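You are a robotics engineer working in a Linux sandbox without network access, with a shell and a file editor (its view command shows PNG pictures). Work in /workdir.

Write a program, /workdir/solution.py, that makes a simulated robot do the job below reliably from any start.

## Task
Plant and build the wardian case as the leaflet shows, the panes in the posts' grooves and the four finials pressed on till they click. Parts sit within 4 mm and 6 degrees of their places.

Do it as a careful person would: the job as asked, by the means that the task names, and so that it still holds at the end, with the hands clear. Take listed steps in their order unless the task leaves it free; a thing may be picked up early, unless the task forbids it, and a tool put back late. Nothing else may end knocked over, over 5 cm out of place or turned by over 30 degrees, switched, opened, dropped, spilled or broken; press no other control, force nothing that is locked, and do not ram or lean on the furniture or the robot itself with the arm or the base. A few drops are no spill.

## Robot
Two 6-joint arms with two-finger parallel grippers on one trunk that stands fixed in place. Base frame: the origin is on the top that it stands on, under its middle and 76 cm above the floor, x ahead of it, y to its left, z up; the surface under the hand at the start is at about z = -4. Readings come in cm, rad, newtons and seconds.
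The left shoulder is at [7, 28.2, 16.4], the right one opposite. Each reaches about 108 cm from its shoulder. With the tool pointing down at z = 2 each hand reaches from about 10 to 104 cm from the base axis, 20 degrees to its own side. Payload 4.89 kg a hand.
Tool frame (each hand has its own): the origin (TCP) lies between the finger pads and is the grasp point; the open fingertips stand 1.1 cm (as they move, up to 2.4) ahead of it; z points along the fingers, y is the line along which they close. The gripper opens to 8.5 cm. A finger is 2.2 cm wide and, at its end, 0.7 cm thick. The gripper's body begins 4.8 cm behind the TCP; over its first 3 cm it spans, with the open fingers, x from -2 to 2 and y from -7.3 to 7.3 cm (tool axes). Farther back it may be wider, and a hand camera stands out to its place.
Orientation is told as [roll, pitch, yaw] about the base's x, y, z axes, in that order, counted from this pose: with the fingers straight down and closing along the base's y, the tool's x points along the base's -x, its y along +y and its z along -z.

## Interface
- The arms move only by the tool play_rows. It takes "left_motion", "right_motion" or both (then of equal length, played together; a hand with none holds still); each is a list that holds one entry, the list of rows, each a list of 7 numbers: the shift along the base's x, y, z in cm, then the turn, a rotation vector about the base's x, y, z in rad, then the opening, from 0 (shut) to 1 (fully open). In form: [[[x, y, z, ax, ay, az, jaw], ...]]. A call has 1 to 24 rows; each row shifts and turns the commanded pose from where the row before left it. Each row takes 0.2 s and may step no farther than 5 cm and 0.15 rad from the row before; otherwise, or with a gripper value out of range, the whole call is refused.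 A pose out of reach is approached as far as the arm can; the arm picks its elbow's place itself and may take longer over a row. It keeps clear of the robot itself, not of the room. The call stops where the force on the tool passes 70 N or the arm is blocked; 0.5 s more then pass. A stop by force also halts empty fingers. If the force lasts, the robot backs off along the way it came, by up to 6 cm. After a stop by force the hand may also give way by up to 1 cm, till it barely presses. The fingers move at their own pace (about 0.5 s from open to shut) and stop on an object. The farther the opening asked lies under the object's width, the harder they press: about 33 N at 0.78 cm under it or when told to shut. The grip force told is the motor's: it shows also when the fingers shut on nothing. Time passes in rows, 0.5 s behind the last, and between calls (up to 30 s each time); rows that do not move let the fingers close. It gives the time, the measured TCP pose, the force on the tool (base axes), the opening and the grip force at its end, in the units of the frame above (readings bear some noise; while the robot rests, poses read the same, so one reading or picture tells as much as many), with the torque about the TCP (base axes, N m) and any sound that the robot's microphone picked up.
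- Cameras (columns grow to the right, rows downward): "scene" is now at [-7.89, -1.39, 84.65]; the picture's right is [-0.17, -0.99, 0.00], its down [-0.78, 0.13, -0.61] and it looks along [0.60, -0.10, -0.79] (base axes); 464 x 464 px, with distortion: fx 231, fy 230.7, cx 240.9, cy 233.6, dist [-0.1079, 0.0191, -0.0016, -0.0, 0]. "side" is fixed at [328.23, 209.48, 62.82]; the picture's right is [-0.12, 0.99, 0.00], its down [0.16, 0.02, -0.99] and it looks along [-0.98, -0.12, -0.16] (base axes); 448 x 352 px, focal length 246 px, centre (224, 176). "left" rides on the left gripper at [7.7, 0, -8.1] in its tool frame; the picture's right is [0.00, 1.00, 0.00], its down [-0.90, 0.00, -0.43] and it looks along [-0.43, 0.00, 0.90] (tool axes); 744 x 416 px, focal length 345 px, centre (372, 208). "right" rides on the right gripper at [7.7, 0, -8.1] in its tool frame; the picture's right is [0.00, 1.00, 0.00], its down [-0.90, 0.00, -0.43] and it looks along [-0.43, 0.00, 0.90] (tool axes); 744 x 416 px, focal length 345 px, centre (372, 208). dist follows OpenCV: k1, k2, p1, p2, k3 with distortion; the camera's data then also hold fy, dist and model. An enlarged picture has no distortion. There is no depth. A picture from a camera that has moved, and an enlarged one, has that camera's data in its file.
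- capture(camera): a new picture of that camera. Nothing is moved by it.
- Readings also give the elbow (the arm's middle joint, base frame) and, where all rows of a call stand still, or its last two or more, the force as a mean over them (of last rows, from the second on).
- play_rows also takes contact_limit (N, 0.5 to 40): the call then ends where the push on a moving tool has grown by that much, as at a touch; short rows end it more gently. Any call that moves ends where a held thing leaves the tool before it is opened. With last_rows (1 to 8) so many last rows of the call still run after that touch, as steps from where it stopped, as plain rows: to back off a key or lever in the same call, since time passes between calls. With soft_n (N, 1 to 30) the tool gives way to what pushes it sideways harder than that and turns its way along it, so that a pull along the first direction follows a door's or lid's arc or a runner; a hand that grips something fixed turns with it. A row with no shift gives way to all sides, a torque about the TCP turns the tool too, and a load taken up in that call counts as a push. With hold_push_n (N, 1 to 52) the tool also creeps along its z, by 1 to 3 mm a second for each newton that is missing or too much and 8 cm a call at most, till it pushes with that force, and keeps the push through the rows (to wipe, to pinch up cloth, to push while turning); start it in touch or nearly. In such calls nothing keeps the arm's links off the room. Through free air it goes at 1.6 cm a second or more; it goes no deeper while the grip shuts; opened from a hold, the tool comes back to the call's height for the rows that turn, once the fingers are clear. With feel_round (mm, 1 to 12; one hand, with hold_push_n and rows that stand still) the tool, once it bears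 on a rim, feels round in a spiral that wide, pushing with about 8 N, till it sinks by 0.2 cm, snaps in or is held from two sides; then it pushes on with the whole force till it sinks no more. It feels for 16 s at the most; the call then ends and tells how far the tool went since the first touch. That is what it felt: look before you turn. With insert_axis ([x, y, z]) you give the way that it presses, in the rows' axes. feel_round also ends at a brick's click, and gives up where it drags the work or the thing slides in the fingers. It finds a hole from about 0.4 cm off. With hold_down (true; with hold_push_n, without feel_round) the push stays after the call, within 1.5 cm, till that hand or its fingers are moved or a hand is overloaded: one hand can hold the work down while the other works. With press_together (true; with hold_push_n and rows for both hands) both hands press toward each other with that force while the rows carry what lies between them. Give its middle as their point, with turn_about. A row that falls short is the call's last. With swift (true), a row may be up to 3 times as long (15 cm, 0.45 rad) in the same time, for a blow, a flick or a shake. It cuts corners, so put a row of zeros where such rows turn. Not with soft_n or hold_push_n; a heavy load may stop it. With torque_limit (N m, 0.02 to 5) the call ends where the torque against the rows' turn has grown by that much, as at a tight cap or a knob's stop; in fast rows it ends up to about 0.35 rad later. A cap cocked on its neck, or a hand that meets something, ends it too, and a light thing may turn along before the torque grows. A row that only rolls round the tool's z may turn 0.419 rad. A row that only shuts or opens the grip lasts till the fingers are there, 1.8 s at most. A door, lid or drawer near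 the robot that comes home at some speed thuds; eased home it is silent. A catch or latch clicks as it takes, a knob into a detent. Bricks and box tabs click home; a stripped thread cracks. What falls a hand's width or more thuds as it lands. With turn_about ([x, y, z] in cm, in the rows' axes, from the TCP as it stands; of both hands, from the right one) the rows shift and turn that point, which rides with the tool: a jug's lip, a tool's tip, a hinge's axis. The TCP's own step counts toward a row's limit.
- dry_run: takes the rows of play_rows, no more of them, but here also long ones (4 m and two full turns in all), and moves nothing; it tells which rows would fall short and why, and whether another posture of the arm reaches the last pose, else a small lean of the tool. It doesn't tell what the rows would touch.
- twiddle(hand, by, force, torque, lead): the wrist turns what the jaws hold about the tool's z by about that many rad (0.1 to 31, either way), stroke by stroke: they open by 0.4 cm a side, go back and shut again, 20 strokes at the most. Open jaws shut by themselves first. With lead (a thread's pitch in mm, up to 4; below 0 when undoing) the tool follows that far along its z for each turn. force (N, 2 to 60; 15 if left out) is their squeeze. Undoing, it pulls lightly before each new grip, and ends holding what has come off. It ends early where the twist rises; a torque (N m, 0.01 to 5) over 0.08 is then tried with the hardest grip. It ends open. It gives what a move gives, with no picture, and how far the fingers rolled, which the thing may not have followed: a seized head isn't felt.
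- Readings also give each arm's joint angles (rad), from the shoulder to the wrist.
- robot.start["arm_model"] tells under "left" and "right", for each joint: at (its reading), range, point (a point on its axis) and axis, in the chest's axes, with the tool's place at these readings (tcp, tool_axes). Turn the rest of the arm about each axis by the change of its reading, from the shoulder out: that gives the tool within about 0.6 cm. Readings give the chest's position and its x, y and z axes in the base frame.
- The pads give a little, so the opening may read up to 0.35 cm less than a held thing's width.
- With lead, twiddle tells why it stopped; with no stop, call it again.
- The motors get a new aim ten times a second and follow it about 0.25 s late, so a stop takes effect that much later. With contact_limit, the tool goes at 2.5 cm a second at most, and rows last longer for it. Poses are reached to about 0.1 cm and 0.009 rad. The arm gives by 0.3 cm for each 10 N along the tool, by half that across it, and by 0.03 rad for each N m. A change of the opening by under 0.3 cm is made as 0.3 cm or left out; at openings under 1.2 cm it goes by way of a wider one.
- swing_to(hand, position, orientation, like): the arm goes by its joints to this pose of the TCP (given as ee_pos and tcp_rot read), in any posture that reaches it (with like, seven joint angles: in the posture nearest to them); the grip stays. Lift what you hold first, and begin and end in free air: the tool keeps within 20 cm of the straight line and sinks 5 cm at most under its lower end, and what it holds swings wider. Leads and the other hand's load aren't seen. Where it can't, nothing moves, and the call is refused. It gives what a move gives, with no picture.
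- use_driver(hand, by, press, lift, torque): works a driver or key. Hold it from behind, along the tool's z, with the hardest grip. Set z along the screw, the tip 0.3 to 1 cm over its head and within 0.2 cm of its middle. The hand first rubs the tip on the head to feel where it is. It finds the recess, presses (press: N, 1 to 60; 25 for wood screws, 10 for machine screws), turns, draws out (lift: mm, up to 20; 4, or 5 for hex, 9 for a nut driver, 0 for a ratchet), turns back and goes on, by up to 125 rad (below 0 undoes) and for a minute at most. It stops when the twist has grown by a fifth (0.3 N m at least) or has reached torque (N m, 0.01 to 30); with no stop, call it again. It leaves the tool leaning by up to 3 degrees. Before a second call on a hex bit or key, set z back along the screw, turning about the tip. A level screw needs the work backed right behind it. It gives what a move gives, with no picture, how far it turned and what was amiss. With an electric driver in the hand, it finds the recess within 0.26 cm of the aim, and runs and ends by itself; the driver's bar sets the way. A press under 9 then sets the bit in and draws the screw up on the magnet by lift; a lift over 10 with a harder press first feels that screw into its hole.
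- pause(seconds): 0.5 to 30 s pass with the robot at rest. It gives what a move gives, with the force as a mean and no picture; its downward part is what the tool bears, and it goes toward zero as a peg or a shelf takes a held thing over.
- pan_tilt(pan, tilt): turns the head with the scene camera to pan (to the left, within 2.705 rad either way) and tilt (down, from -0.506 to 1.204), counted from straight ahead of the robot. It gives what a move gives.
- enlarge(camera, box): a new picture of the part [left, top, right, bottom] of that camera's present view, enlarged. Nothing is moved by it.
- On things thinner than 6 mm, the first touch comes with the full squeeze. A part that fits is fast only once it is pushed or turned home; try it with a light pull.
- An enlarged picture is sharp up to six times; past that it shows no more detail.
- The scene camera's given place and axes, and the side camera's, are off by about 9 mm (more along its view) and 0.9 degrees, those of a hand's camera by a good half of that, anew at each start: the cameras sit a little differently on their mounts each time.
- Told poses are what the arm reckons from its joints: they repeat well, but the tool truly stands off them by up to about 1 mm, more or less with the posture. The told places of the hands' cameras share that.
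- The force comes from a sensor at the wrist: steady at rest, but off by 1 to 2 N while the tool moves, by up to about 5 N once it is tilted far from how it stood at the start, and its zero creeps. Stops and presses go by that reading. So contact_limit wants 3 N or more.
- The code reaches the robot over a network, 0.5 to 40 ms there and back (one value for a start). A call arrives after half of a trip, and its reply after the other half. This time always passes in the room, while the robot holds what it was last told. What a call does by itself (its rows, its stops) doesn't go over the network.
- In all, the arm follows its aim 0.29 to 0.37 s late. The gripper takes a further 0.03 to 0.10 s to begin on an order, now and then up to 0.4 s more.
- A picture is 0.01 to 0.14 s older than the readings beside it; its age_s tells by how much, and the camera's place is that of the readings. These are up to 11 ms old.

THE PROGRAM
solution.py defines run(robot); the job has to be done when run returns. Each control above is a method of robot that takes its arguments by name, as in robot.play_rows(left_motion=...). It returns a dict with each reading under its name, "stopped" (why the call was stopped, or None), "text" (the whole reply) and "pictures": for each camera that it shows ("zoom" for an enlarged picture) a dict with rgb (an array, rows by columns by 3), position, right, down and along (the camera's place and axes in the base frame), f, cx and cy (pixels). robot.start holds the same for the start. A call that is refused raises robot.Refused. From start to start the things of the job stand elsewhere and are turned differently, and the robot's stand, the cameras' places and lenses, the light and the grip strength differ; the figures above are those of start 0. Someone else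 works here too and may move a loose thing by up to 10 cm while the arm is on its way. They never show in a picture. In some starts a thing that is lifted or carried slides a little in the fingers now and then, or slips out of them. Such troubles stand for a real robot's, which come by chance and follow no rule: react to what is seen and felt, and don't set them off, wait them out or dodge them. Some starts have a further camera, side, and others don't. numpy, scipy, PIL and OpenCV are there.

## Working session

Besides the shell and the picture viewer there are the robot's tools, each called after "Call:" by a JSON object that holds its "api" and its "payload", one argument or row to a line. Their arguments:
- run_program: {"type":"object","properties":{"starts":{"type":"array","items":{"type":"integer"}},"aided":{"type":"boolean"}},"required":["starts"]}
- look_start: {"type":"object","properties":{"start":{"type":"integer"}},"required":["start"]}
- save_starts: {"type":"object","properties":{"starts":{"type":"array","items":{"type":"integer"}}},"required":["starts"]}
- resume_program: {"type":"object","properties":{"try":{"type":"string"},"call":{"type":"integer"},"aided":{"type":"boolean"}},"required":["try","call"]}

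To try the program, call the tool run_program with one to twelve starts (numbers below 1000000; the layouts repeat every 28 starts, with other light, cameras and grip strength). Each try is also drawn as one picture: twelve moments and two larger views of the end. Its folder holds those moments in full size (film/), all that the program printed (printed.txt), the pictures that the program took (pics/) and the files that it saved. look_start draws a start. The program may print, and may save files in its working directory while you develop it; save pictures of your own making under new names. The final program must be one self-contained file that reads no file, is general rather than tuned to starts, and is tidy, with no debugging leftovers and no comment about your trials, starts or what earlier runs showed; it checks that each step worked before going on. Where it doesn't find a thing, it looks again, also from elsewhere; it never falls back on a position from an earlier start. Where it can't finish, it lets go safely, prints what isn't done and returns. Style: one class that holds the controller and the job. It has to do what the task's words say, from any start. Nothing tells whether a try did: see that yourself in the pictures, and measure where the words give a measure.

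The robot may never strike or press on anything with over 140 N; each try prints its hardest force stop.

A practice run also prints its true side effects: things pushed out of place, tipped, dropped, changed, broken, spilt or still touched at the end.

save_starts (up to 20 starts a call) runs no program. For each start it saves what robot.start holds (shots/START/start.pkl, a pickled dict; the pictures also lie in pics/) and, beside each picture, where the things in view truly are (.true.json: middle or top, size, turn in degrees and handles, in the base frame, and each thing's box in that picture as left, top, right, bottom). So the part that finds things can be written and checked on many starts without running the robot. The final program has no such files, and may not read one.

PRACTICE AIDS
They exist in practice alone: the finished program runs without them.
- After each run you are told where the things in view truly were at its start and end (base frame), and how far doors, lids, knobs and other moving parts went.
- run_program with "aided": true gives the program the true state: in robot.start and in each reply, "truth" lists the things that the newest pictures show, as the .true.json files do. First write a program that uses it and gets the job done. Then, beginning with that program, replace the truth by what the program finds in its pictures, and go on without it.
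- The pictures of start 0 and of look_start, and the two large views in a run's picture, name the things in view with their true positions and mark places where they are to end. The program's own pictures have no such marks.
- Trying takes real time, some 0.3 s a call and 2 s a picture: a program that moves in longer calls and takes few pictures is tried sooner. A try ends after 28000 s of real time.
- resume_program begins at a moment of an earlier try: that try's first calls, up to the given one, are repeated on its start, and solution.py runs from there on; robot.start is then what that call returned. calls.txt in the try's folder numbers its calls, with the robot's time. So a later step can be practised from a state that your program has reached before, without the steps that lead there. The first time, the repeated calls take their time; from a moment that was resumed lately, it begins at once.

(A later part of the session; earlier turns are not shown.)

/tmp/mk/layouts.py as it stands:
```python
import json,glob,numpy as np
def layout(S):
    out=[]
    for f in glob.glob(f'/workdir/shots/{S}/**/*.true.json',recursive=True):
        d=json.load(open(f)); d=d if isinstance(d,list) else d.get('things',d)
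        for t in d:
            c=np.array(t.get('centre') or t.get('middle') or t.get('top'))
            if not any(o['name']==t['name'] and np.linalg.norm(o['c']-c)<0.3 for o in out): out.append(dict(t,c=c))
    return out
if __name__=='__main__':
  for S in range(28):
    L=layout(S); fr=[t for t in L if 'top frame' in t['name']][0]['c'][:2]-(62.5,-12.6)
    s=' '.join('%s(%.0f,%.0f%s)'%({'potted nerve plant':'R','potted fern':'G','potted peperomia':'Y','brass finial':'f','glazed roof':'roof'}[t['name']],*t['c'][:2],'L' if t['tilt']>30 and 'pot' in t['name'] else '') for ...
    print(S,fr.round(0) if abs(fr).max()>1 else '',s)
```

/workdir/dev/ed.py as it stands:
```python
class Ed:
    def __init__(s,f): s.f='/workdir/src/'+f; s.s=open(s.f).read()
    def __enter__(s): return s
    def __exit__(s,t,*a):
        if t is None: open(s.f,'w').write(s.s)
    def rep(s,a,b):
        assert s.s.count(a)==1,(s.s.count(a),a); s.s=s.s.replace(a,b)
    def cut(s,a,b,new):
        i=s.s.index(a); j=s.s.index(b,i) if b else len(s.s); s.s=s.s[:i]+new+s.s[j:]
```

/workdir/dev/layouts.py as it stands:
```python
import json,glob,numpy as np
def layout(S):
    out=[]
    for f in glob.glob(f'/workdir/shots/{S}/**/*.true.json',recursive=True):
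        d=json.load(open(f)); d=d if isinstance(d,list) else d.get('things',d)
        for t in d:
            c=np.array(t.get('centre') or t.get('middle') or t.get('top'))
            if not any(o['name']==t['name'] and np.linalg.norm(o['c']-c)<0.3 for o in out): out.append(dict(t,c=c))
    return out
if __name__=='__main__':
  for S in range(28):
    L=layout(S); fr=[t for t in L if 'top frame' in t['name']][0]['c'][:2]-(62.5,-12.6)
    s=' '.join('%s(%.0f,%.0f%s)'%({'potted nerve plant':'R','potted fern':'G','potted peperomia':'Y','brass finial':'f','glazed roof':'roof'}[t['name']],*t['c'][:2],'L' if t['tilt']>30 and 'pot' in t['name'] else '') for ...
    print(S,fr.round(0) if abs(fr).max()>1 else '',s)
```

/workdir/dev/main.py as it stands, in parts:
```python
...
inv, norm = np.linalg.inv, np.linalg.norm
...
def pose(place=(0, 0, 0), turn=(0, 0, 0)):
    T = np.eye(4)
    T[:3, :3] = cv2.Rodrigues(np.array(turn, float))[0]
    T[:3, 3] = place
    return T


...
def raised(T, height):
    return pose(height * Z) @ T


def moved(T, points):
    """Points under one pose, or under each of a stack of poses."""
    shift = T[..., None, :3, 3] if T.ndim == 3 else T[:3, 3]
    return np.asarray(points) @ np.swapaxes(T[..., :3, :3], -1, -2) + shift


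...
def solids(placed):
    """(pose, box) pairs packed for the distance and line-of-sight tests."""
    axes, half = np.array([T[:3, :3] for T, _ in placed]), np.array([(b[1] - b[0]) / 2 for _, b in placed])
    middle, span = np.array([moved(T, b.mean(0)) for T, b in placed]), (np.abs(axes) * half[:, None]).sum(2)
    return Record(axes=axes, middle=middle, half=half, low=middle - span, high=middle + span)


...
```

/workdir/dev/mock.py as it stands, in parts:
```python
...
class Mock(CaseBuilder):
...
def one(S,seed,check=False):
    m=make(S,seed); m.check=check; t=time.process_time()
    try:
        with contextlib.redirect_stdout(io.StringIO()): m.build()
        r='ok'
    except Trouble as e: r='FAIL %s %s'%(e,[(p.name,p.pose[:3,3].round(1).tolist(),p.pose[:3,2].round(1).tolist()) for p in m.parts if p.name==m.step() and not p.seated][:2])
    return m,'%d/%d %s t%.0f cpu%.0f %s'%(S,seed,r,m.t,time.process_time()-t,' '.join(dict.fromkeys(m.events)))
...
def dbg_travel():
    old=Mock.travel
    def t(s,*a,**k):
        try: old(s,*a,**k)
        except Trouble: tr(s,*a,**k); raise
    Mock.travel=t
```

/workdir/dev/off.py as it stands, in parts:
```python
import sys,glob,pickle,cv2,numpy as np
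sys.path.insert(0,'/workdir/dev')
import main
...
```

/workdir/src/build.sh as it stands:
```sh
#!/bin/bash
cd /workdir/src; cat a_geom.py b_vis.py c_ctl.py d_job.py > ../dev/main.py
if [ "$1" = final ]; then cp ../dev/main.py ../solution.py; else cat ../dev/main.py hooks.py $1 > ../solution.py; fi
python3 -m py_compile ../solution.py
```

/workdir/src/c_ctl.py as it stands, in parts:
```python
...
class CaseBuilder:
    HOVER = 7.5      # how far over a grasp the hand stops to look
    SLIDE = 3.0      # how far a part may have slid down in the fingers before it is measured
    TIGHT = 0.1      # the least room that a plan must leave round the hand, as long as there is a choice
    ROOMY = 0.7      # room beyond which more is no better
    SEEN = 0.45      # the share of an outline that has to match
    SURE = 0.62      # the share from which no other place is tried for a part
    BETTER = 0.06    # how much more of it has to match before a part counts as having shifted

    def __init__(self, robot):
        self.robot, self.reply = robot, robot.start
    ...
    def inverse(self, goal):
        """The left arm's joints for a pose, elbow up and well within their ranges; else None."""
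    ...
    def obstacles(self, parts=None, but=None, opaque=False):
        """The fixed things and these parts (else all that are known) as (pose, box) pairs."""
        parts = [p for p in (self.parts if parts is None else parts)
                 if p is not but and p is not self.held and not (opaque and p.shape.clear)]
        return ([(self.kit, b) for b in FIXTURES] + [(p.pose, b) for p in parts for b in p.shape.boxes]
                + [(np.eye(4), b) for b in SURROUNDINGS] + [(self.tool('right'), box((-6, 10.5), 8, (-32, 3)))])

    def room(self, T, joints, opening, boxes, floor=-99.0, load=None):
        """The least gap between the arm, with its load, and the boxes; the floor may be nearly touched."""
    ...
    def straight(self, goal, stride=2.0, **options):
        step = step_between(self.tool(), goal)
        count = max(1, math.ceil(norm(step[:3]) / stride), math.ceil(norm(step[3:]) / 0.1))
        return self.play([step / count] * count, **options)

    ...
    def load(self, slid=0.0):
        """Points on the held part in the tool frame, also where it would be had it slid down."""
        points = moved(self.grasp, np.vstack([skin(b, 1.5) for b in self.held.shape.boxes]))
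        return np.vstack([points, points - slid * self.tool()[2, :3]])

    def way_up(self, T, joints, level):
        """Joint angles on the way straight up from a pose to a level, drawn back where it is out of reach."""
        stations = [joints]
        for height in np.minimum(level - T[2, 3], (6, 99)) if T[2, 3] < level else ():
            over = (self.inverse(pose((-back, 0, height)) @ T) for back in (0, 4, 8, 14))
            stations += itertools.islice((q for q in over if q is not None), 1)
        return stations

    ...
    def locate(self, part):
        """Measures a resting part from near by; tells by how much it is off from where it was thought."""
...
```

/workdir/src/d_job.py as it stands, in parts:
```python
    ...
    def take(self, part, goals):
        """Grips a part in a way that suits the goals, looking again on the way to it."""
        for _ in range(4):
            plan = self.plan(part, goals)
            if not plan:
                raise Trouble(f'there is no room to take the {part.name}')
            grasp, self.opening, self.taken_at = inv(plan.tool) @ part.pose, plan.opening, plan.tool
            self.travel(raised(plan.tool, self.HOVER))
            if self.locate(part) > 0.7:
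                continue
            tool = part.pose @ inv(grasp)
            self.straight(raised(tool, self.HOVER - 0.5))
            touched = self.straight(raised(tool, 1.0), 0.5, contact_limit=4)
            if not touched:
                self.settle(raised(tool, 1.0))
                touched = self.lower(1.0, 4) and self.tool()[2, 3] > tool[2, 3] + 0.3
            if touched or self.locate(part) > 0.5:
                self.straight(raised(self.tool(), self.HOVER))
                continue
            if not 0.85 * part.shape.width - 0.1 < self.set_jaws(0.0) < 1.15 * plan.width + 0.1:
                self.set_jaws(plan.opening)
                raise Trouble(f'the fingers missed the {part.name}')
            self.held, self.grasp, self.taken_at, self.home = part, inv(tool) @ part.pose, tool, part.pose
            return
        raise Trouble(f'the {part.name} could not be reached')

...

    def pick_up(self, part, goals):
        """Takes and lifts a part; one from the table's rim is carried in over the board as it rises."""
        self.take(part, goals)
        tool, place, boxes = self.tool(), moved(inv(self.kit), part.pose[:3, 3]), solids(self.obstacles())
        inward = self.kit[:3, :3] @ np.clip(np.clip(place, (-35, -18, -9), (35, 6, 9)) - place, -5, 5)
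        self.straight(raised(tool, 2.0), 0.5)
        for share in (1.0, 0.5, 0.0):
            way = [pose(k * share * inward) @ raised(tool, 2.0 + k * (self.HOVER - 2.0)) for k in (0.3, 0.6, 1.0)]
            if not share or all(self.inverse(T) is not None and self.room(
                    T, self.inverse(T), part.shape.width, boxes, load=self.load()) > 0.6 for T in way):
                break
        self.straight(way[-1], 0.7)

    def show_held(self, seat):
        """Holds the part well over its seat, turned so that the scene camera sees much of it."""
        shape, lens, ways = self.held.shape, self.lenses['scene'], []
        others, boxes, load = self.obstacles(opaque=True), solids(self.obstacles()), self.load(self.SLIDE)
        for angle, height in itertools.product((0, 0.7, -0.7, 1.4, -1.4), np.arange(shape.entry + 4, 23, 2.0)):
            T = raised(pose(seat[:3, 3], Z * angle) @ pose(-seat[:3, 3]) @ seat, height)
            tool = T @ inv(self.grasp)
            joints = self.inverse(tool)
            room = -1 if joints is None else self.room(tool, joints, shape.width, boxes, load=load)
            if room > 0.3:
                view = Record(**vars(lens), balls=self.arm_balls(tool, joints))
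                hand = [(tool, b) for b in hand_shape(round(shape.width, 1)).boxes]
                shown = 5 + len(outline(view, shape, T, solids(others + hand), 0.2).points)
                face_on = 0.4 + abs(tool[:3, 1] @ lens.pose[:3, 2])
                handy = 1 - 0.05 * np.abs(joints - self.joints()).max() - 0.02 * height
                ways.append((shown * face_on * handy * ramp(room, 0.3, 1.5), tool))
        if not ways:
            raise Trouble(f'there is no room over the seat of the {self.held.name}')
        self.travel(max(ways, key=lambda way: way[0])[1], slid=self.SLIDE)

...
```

```bash
cd /workdir/dev; export OMP_NUM_THREADS=1 OPENBLAS_NUM_THREADS=1; cp -r ../src ../dev/src_v1; cat > /tmp/e20.py <<'E'
import sys
sys.path.insert(0,'/workdir/dev')
from ed import Ed
s=open('/workdir/src/d_job.py').read()
a=s.index('    def pick_up('); b=s.index('    def show_held(')
s=s[:a]+'''    def pick_up(self, part, goals):
        """Takes and lifts a part; one from near the table's edge is first carried in low over the board."""
        def clear(T):
            joints = self.inverse(T)
            return joints is not None and self.room(T, joints, part.shape.width, boxes, load=self.load()) > 0.6

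        self.take(part, goals)
        tool, place, boxes = self.tool(), moved(inv(self.kit), part.pose[:3, 3]), solids(self.obstacles())
        inward = self.kit[:3, :3] @ np.clip(2 * (np.clip(place, (-35, -18, -9), (35, 6, 9)) - place), -10, 10)
        ways = itertools.product((1.0, 0.7, 0.45, 0.25), (0, 0.6, -0.6, 1.0, -1.0), (self.LOW, 4.8, self.HOVER))
        ways = sorted(ways, key=lambda way: 0.12 * way[2] - way[0] * math.cos(way[1]))
        self.straight(raised(tool, self.LOW), 0.5)
        for share, turn, height in ways if norm(inward) > 1 else ():
            shift = moved(pose(turn=Z * turn), share * inward)
            stops = np.linspace(shift + height * Z, self.LOW * Z, 5, endpoint=False)
            if all(clear(pose(stop) @ tool) for stop in (*stops, shift + self.HOVER * Z)):
                self.straight(pose(stops[0]) @ tool, 0.7)
                tool = pose(shift) @ tool
                break
        self.straight(raised(tool, self.HOVER), 0.7)

'''+s[b:]
open('/workdir/src/d_job.py','w').write(s)
with Ed('d_job.py') as e:
    e.rep('''            if touched or self.locate(part) > 0.5:
''','''            if touched or self.locate(part) > 0.5:
                self.unlucky.append(tool)
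''')
with Ed('c_ctl.py') as e:
    e.rep('''    SLIDE = 3.0 ''','''    LOW = 2.6        # how far a part is lifted before it is moved sideways
    SLIDE = 3.0 ''')
E
python3 /tmp/e20.py; cd ../src; ./build.sh; cd ../dev; timeout 570 python3 edge.py "range(0,28)" "[0]" /tmp/edge1.pkl
```

```text
(5, 0) ok ['w2.7', 'aside finial(57,15)', 'w2.8', 'aside finial(59,-5)', 'T:there is no free way', 'w2.0', 'aside finial(64,13)']
('finial', 'pick_up') time 550 mean risk 0.072 outside 0.0s
('finial', 'show_held') time 698 mean risk 0.269 outside 0.0s
('frame', 'pick_up') time 73 mean risk 0.002 outside 0.0s
('frame', 'show_held') time 98 mean risk 0.170 outside 0.0s
('pane', 'pick_up') time 291 mean risk 0.022 outside 0.0s
('pane', 'show_held') time 484 mean risk 0.260 outside 0.0s
('post', 'pick_up') time 291 mean risk 0.070 outside 0.0s
('post', 'show_held') time 367 mean risk 0.303 outside 0.0s
('pot', 'pick_up') time 379 mean risk 0.081 outside 0.0s
('pot', 'show_held') time 201 mean risk 0.148 outside 0.0s
('roof', 'pick_up') time 73 mean risk 0.013 outside 0.0s
('roof', 'show_held') time 117 mean risk 0.284 outside 0.0s
mean t 735.5928571428813
```

```bash
cd /workdir/dev; export OMP_NUM_THREADS=1 OPENBLAS_NUM_THREADS=1; cat > /tmp/d5.py <<'E'
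import sys; sys.path.insert(0,'/workdir/dev')
from mock import *
dbg_travel()
_p=Mock.pick_up
def p(s,part,goals):
    _p(s,part,goals); d=s.tool()[:3,3]-s.taken_at[:3,3]
    if norm(d[:2])>0.5: sys.stderr.write('%s %s shift %s\n'%(part.name,s.home[:3,3].round(1),d.round(1)))
Mock.pick_up=p
print(one(5,0)[1]); print(one(4,0)[1])
E
python3 /tmp/d5.py 2>&1 | cut -c1-260 | head -40
```

```text
finial [57.2 14.6 -3.2] shift [-5.6 -8.3  7.5]
red pot [23.3 15.9 -4. ] shift [12.6 -3.5  7.5]
yellow pot [41.4 12.3 -2.8] shift [ 3.5 -5.1  7.5]
finial [64.  13.3 -2. ] shift [-3.1 -2.   7.5]
start [ 0.2   0.43  1.83  2.34  1.34 -1.22] [60.85 11.52  7.42] goal [0.79 0.55 1.65 2.38 1.74 0.78] [ 46.96 -12.8    7.42] [ 0.24  0.   -0.97]
0 1 [ 0.6 -0.8 -0.9 -0.8 -0.9 -0.7 -0.9 -0.6  1.6  2.5  2.5]
6 3 [ 0.6  0.  -0.2  0.   0.3 -0.1 -0.4 -0.1  2.4  2.5  2.5  2.5  2.5]
15 3 [ 0.6 -0.1  2.5  2.5  2.5  2.5  2.5  2.5  2.5  2.5  2.5  2.5  2.5  2.5  2.5  2.5]
26 3 [ 0.6 -0.2  2.5  2.5  2.5  2.5  2.5  2.5  2.5  2.5  2.5  2.5  2.5  2.5  2.5  2.5  2.   2.1  2.5  2.5]
[[61.0, 12.0, 7.0], [62.0, 11.0, 30.0], [57.0, 3.0, 33.0], [52.0, -7.0, 33.0], [48.0, -14.0, 24.0]]
finial [64.  13.3 -2. ] shift [-3.1 -2.   7.5]
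start [ 0.2   0.43  1.83  2.34  1.34 -1.22] [60.85 11.52  7.42] goal [0.79 0.55 1.65 2.38 1.74 0.78] [ 46.96 -12.8    7.42] [ 0.24  0.   -0.97]
0 1 [ 0.6 -0.8 -0.9 -0.8 -0.9 -0.7 -0.9 -0.6  1.6  2.5  2.5]
6 3 [ 0.6  0.  -0.2  0.   0.3 -0.1 -0.4 -0.1  2.4  2.5  2.5  2.5  2.5]
15 3 [ 0.6 -0.1  2.5  2.5  2.5  2.5  2.5  2.5  2.5  2.5  2.5  2.5  2.5  2.5  2.5  2.5]
26 3 [ 0.6 -0.2  2.5  2.5  2.5  2.5  2.5  2.5  2.5  2.5  2.5  2.5  2.5  2.5  2.5  2.5  2.   2.1  2.5  2.5]
[[61.0, 12.0, 7.0], [62.0, 11.0, 30.0], [57.0, 3.0, 33.0], [52.0, -7.0, 33.0], [48.0, -14.0, 24.0]]
finial [64.  13.3 -2. ] shift [ 1.7 -1.1  7.5]
finial [51.4 10.7 -2. ] shift [-0.  -3.1  7.5]
green pot [23.7  4.  -2.8] shift [7.6 0.  7.5]
yellow pot [69.8 15.8 -4. ] shift [-0.  -7.   7.5]
finial [46.4 11.9 -2. ] shift [-3.1 -4.5  7.5]
finial [ 75.4 -16.2  -2. ] shift [-0.   2.9  7.5]
5/0 ok t807 cpu12 w2.7 aside finial(57,15) w2.8 aside finial(59,-5) T:there is no free way w2.0 aside finial(64,13)
4/0 ok t750 cpu9 w2.7 aside finial(51,11) aside finial(72,-12) aside finial(75,-16)
```

```bash
cd /workdir/dev; export OMP_NUM_THREADS=1 OPENBLAS_NUM_THREADS=1; cat > /tmp/e21.py <<'E'
import sys
sys.path.insert(0,'/workdir/dev')
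from ed import Ed
with Ed('d_job.py') as e:
    e.rep('''            stops = np.linspace(shift + height * Z, self.LOW * Z, 5, endpoint=False)
            if all(clear(pose(stop) @ tool) for stop in (*stops, shift + self.HOVER * Z)):
                self.straight(pose(stops[0]) @ tool, 0.7)
                tool = pose(shift) @ tool
                break
''','''            across = np.linspace(self.LOW * Z, shift + height * Z, 6)[1:]
            upward = shift + np.outer(np.arange(height, 16, 2), Z)
            if all(clear(pose(stop) @ tool) for stop in (*across, *upward)):
                tool = pose(shift) @ tool
                self.straight(raised(tool, height), 0.7)
                break
''')
E
python3 /tmp/e21.py; cd ../src; ./build.sh; cd ../dev; timeout 570 python3 edge.py "range(0,28)" "[0]" /tmp/edge1.pkl
```

```text
('finial', 'pick_up') time 543 mean risk 0.072 outside 0.0s
('finial', 'show_held') time 698 mean risk 0.269 outside 0.0s
('frame', 'pick_up') time 73 mean risk 0.002 outside 0.0s
('frame', 'show_held') time 98 mean risk 0.170 outside 0.0s
('pane', 'pick_up') time 291 mean risk 0.022 outside 0.0s
('pane', 'show_held') time 484 mean risk 0.260 outside 0.0s
('post', 'pick_up') time 291 mean risk 0.070 outside 0.0s
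('post', 'show_held') time 367 mean risk 0.303 outside 0.0s
('pot', 'pick_up') time 379 mean risk 0.081 outside 0.0s
('pot', 'show_held') time 201 mean risk 0.148 outside 0.0s
('roof', 'pick_up') time 73 mean risk 0.013 outside 0.0s
('roof', 'show_held') time 117 mean risk 0.284 outside 0.0s
mean t 734.0857142857383
```

```bash
cd /workdir/dev; export OMP_NUM_THREADS=1 OPENBLAS_NUM_THREADS=1; timeout 575 python3 mock.py "range(28)" "[2]" q | cut -c1-250
```

```text
26/2 FAIL there is no free way [('finial', [78.3, -1.7, -2.0], [-0.3, -1.0, 0.0]), ('finial', [73.1, 3.6, -2.0], [1.0, -0.3, 0.0])] t710 cpu17 T:there is no free way
1 of 28 failed
```

```bash
cd /workdir/dev; export OMP_NUM_THREADS=1 OPENBLAS_NUM_THREADS=1; sed -i 's/print(one(5,0)\[1\]); print(one(4,0)\[1\])/print(one(26,2)[1])/' /tmp/d5.py; python3 /tmp/d5.py 2>&1 | cut -c1-260 | head -18; cp main.py /tmp/main_v2.py; cp final_v1.py main.py; python3 /tmp/d5.py 2>&1 | tail -1 | cut -c1-260; cp /tmp/main_v2.py main.py
```

```text
red pot [21.8  5.7 -2.5] shift [10.   0.   7.5]
green pot [41.9 15.9 -4. ] shift [ 5.6 -8.3  7.5]
start [0.34 1.22 0.29 1.07 1.55 0.04] [74.82  3.1   7.47] goal [-0.06  0.34  2.23  2.79  0.45 -1.32] [55.56  9.79 15.69] [ 0.15 -0.89 -0.42]
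0 1 [ 2.4  2.2  2.1  2.1  2.3  1.4 -0.7 -0.4  0.2  2.3  2.5]
6 2 [ 2.4  0.3 -0.3  0.1  0.  -0.4 -0.4 -0.4 -0.2  1.3  2.5]
15 3 [2.4 0.5 2.5 2.5 2.5 2.5 2.5 2.5 2.5 2.5 2.5 2.5 2.5 2.5]
26 3 [2.4 0.7 2.5 2.5 2.5 2.5 2.5 2.5 2.5 2.5 2.5 2.5 2.5 2.5 2.5 2.5 2.5]
[[75.0, 3.0, 7.0], [64.0, 3.0, 29.0], [64.0, 4.0, 32.0], [59.0, 9.0, 33.0], [56.0, 10.0, 16.0]]
start [0.34 1.22 0.29 1.07 1.55 0.04] [74.82  3.1   7.47] goal [-0.06  0.34  2.23  2.79  0.45 -1.32] [55.56  9.79 15.69] [ 0.15 -0.89 -0.42]
0 1 [ 2.4  2.2  2.1  2.1  2.3  1.4 -0.7 -0.4  0.2  2.3  2.5]
6 2 [ 2.4  0.3 -0.3  0.1  0.  -0.4 -0.4 -0.4 -0.2  1.3  2.5]
15 3 [2.4 0.5 2.5 2.5 2.5 2.5 2.5 2.5 2.5 2.5 2.5 2.5 2.5 2.5]
26 3 [2.4 0.7 2.5 2.5 2.5 2.5 2.5 2.5 2.5 2.5 2.5 2.5 2.5 2.5 2.5 2.5 2.5]
[[75.0, 3.0, 7.0], [64.0, 3.0, 29.0], [64.0, 4.0, 32.0], [59.0, 9.0, 33.0], [56.0, 10.0, 16.0]]
start [0.34 1.22 0.29 1.07 1.55 0.04] [74.82  3.1   7.47] goal [-0.06  0.34  2.23  2.79  0.45 -1.32] [55.56  9.79 15.69] [ 0.15 -0.89 -0.42]
0 1 [ 2.4  2.2  2.1  2.1  2.3  1.4 -0.7 -0.4  0.2  2.3  2.5]
6 2 [ 2.4  0.3 -0.3  0.1  0.  -0.4 -0.4 -0.4 -0.2  1.3  2.5]
15 3 [2.4 0.5 2.5 2.5 2.5 2.5 2.5 2.5 2.5 2.5 2.5 2.5 2.5 2.5]
26/2 FAIL there is no free way [('finial', [78.3, -1.7, -2.0], [-0.3, -1.0, 0.0]), ('finial', [73.1, 3.6, -2.0], [1.0, -0.3, 0.0])] t698 cpu14 T:there is no free way
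```

```bash
cd /workdir/dev; export OMP_NUM_THREADS=1 OPENBLAS_NUM_THREADS=1; cat > /tmp/e22.py <<'E'
import sys
sys.path.insert(0,'/workdir/dev')
from ed import Ed
with Ed('c_ctl.py') as e:
    e.rep('''np.minimum(level - T[2, 3], (6, 99)) if''','''np.minimum(level - T[2, 3], (6, 11, 99)) if''')
    e.rep('''for back in (0, 4, 8, 14))''','''for back in (0, 2, 4, 6, 8, 14))''')
E
python3 /tmp/e22.py; cd ../src; ./build.sh; cd ../dev; python3 /tmp/d5.py 2>&1 | tail -1 | cut -c1-260; nohup python3 mock.py "range(28)" "[1,2,3,4,5]" q > /tmp/mock5.txt 2>&1 &
sleep 5
```

```text
26/2 ok t690 cpu10 
```

```bash
cd /workdir/src; ./build.sh final; cd ..; cp solution.py dev/final_v2.py; awk 'length>120{print FNR": "length}' solution.py; diff dev/final_v1.py solution.py; md5sum solution.py
```

```text
599a600
>     LOW = 2.6        # how far a part is lifted before it is moved sideways
847,848c848,849
<         for height in np.minimum(level - T[2, 3], (6, 99)) if T[2, 3] < level else ():
<             over = (self.inverse(pose((-back, 0, height)) @ T) for back in (0, 4, 8, 14))
---
>         for height in np.minimum(level - T[2, 3], (6, 11, 99)) if T[2, 3] < level else ():
>             over = (self.inverse(pose((-back, 0, height)) @ T) for back in (0, 2, 4, 6, 8, 14))
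1155a1157
>                 self.unlucky.append(tool)
1173c1175,1179
<         """Takes and lifts a part; one from the table's rim is carried in over the board as it rises."""
---
>         """Takes and lifts a part; one from near the table's edge is first carried in low over the board."""
>         def clear(T):
>             joints = self.inverse(T)
>             return joints is not None and self.room(T, joints, part.shape.width, boxes, load=self.load()) > 0.6
> 
1176,1181c1182,1192
<         inward = self.kit[:3, :3] @ np.clip(np.clip(place, (-35, -18, -9), (35, 6, 9)) - place, -5, 5)
<         self.straight(raised(tool, 2.0), 0.5)
<         for share in (1.0, 0.5, 0.0):
<             way = [pose(k * share * inward) @ raised(tool, 2.0 + k * (self.HOVER - 2.0)) for k in (0.3, 0.6, 1.0)]
<             if not share or all(self.inverse(T) is not None and self.room(
<                     T, self.inverse(T), part.shape.width, boxes, load=self.load()) > 0.6 for T in way):
---
>         inward = self.kit[:3, :3] @ np.clip(2 * (np.clip(place, (-35, -18, -9), (35, 6, 9)) - place), -10, 10)
>         ways = itertools.product((1.0, 0.7, 0.45, 0.25), (0, 0.6, -0.6, 1.0, -1.0), (self.LOW, 4.8, self.HOVER))
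>         ways = sorted(ways, key=lambda way: 0.12 * way[2] - way[0] * math.cos(way[1]))
>         self.straight(raised(tool, self.LOW), 0.5)
>         for share, turn, height in ways if norm(inward) > 1 else ():
>             shift = moved(pose(turn=Z * turn), share * inward)
>             across = np.linspace(self.LOW * Z, shift + height * Z, 6)[1:]
>             upward = shift + np.outer(np.arange(height, 16, 2), Z)
>             if all(clear(pose(stop) @ tool) for stop in (*across, *upward)):
>                 tool = pose(shift) @ tool
>                 self.straight(raised(tool, height), 0.7)
1183c1194
<         self.straight(way[-1], 0.7)
---
>         self.straight(raised(tool, self.HOVER), 0.7)
f4aaf17e794c92c9aca970d63c4d9eca  solution.py
```

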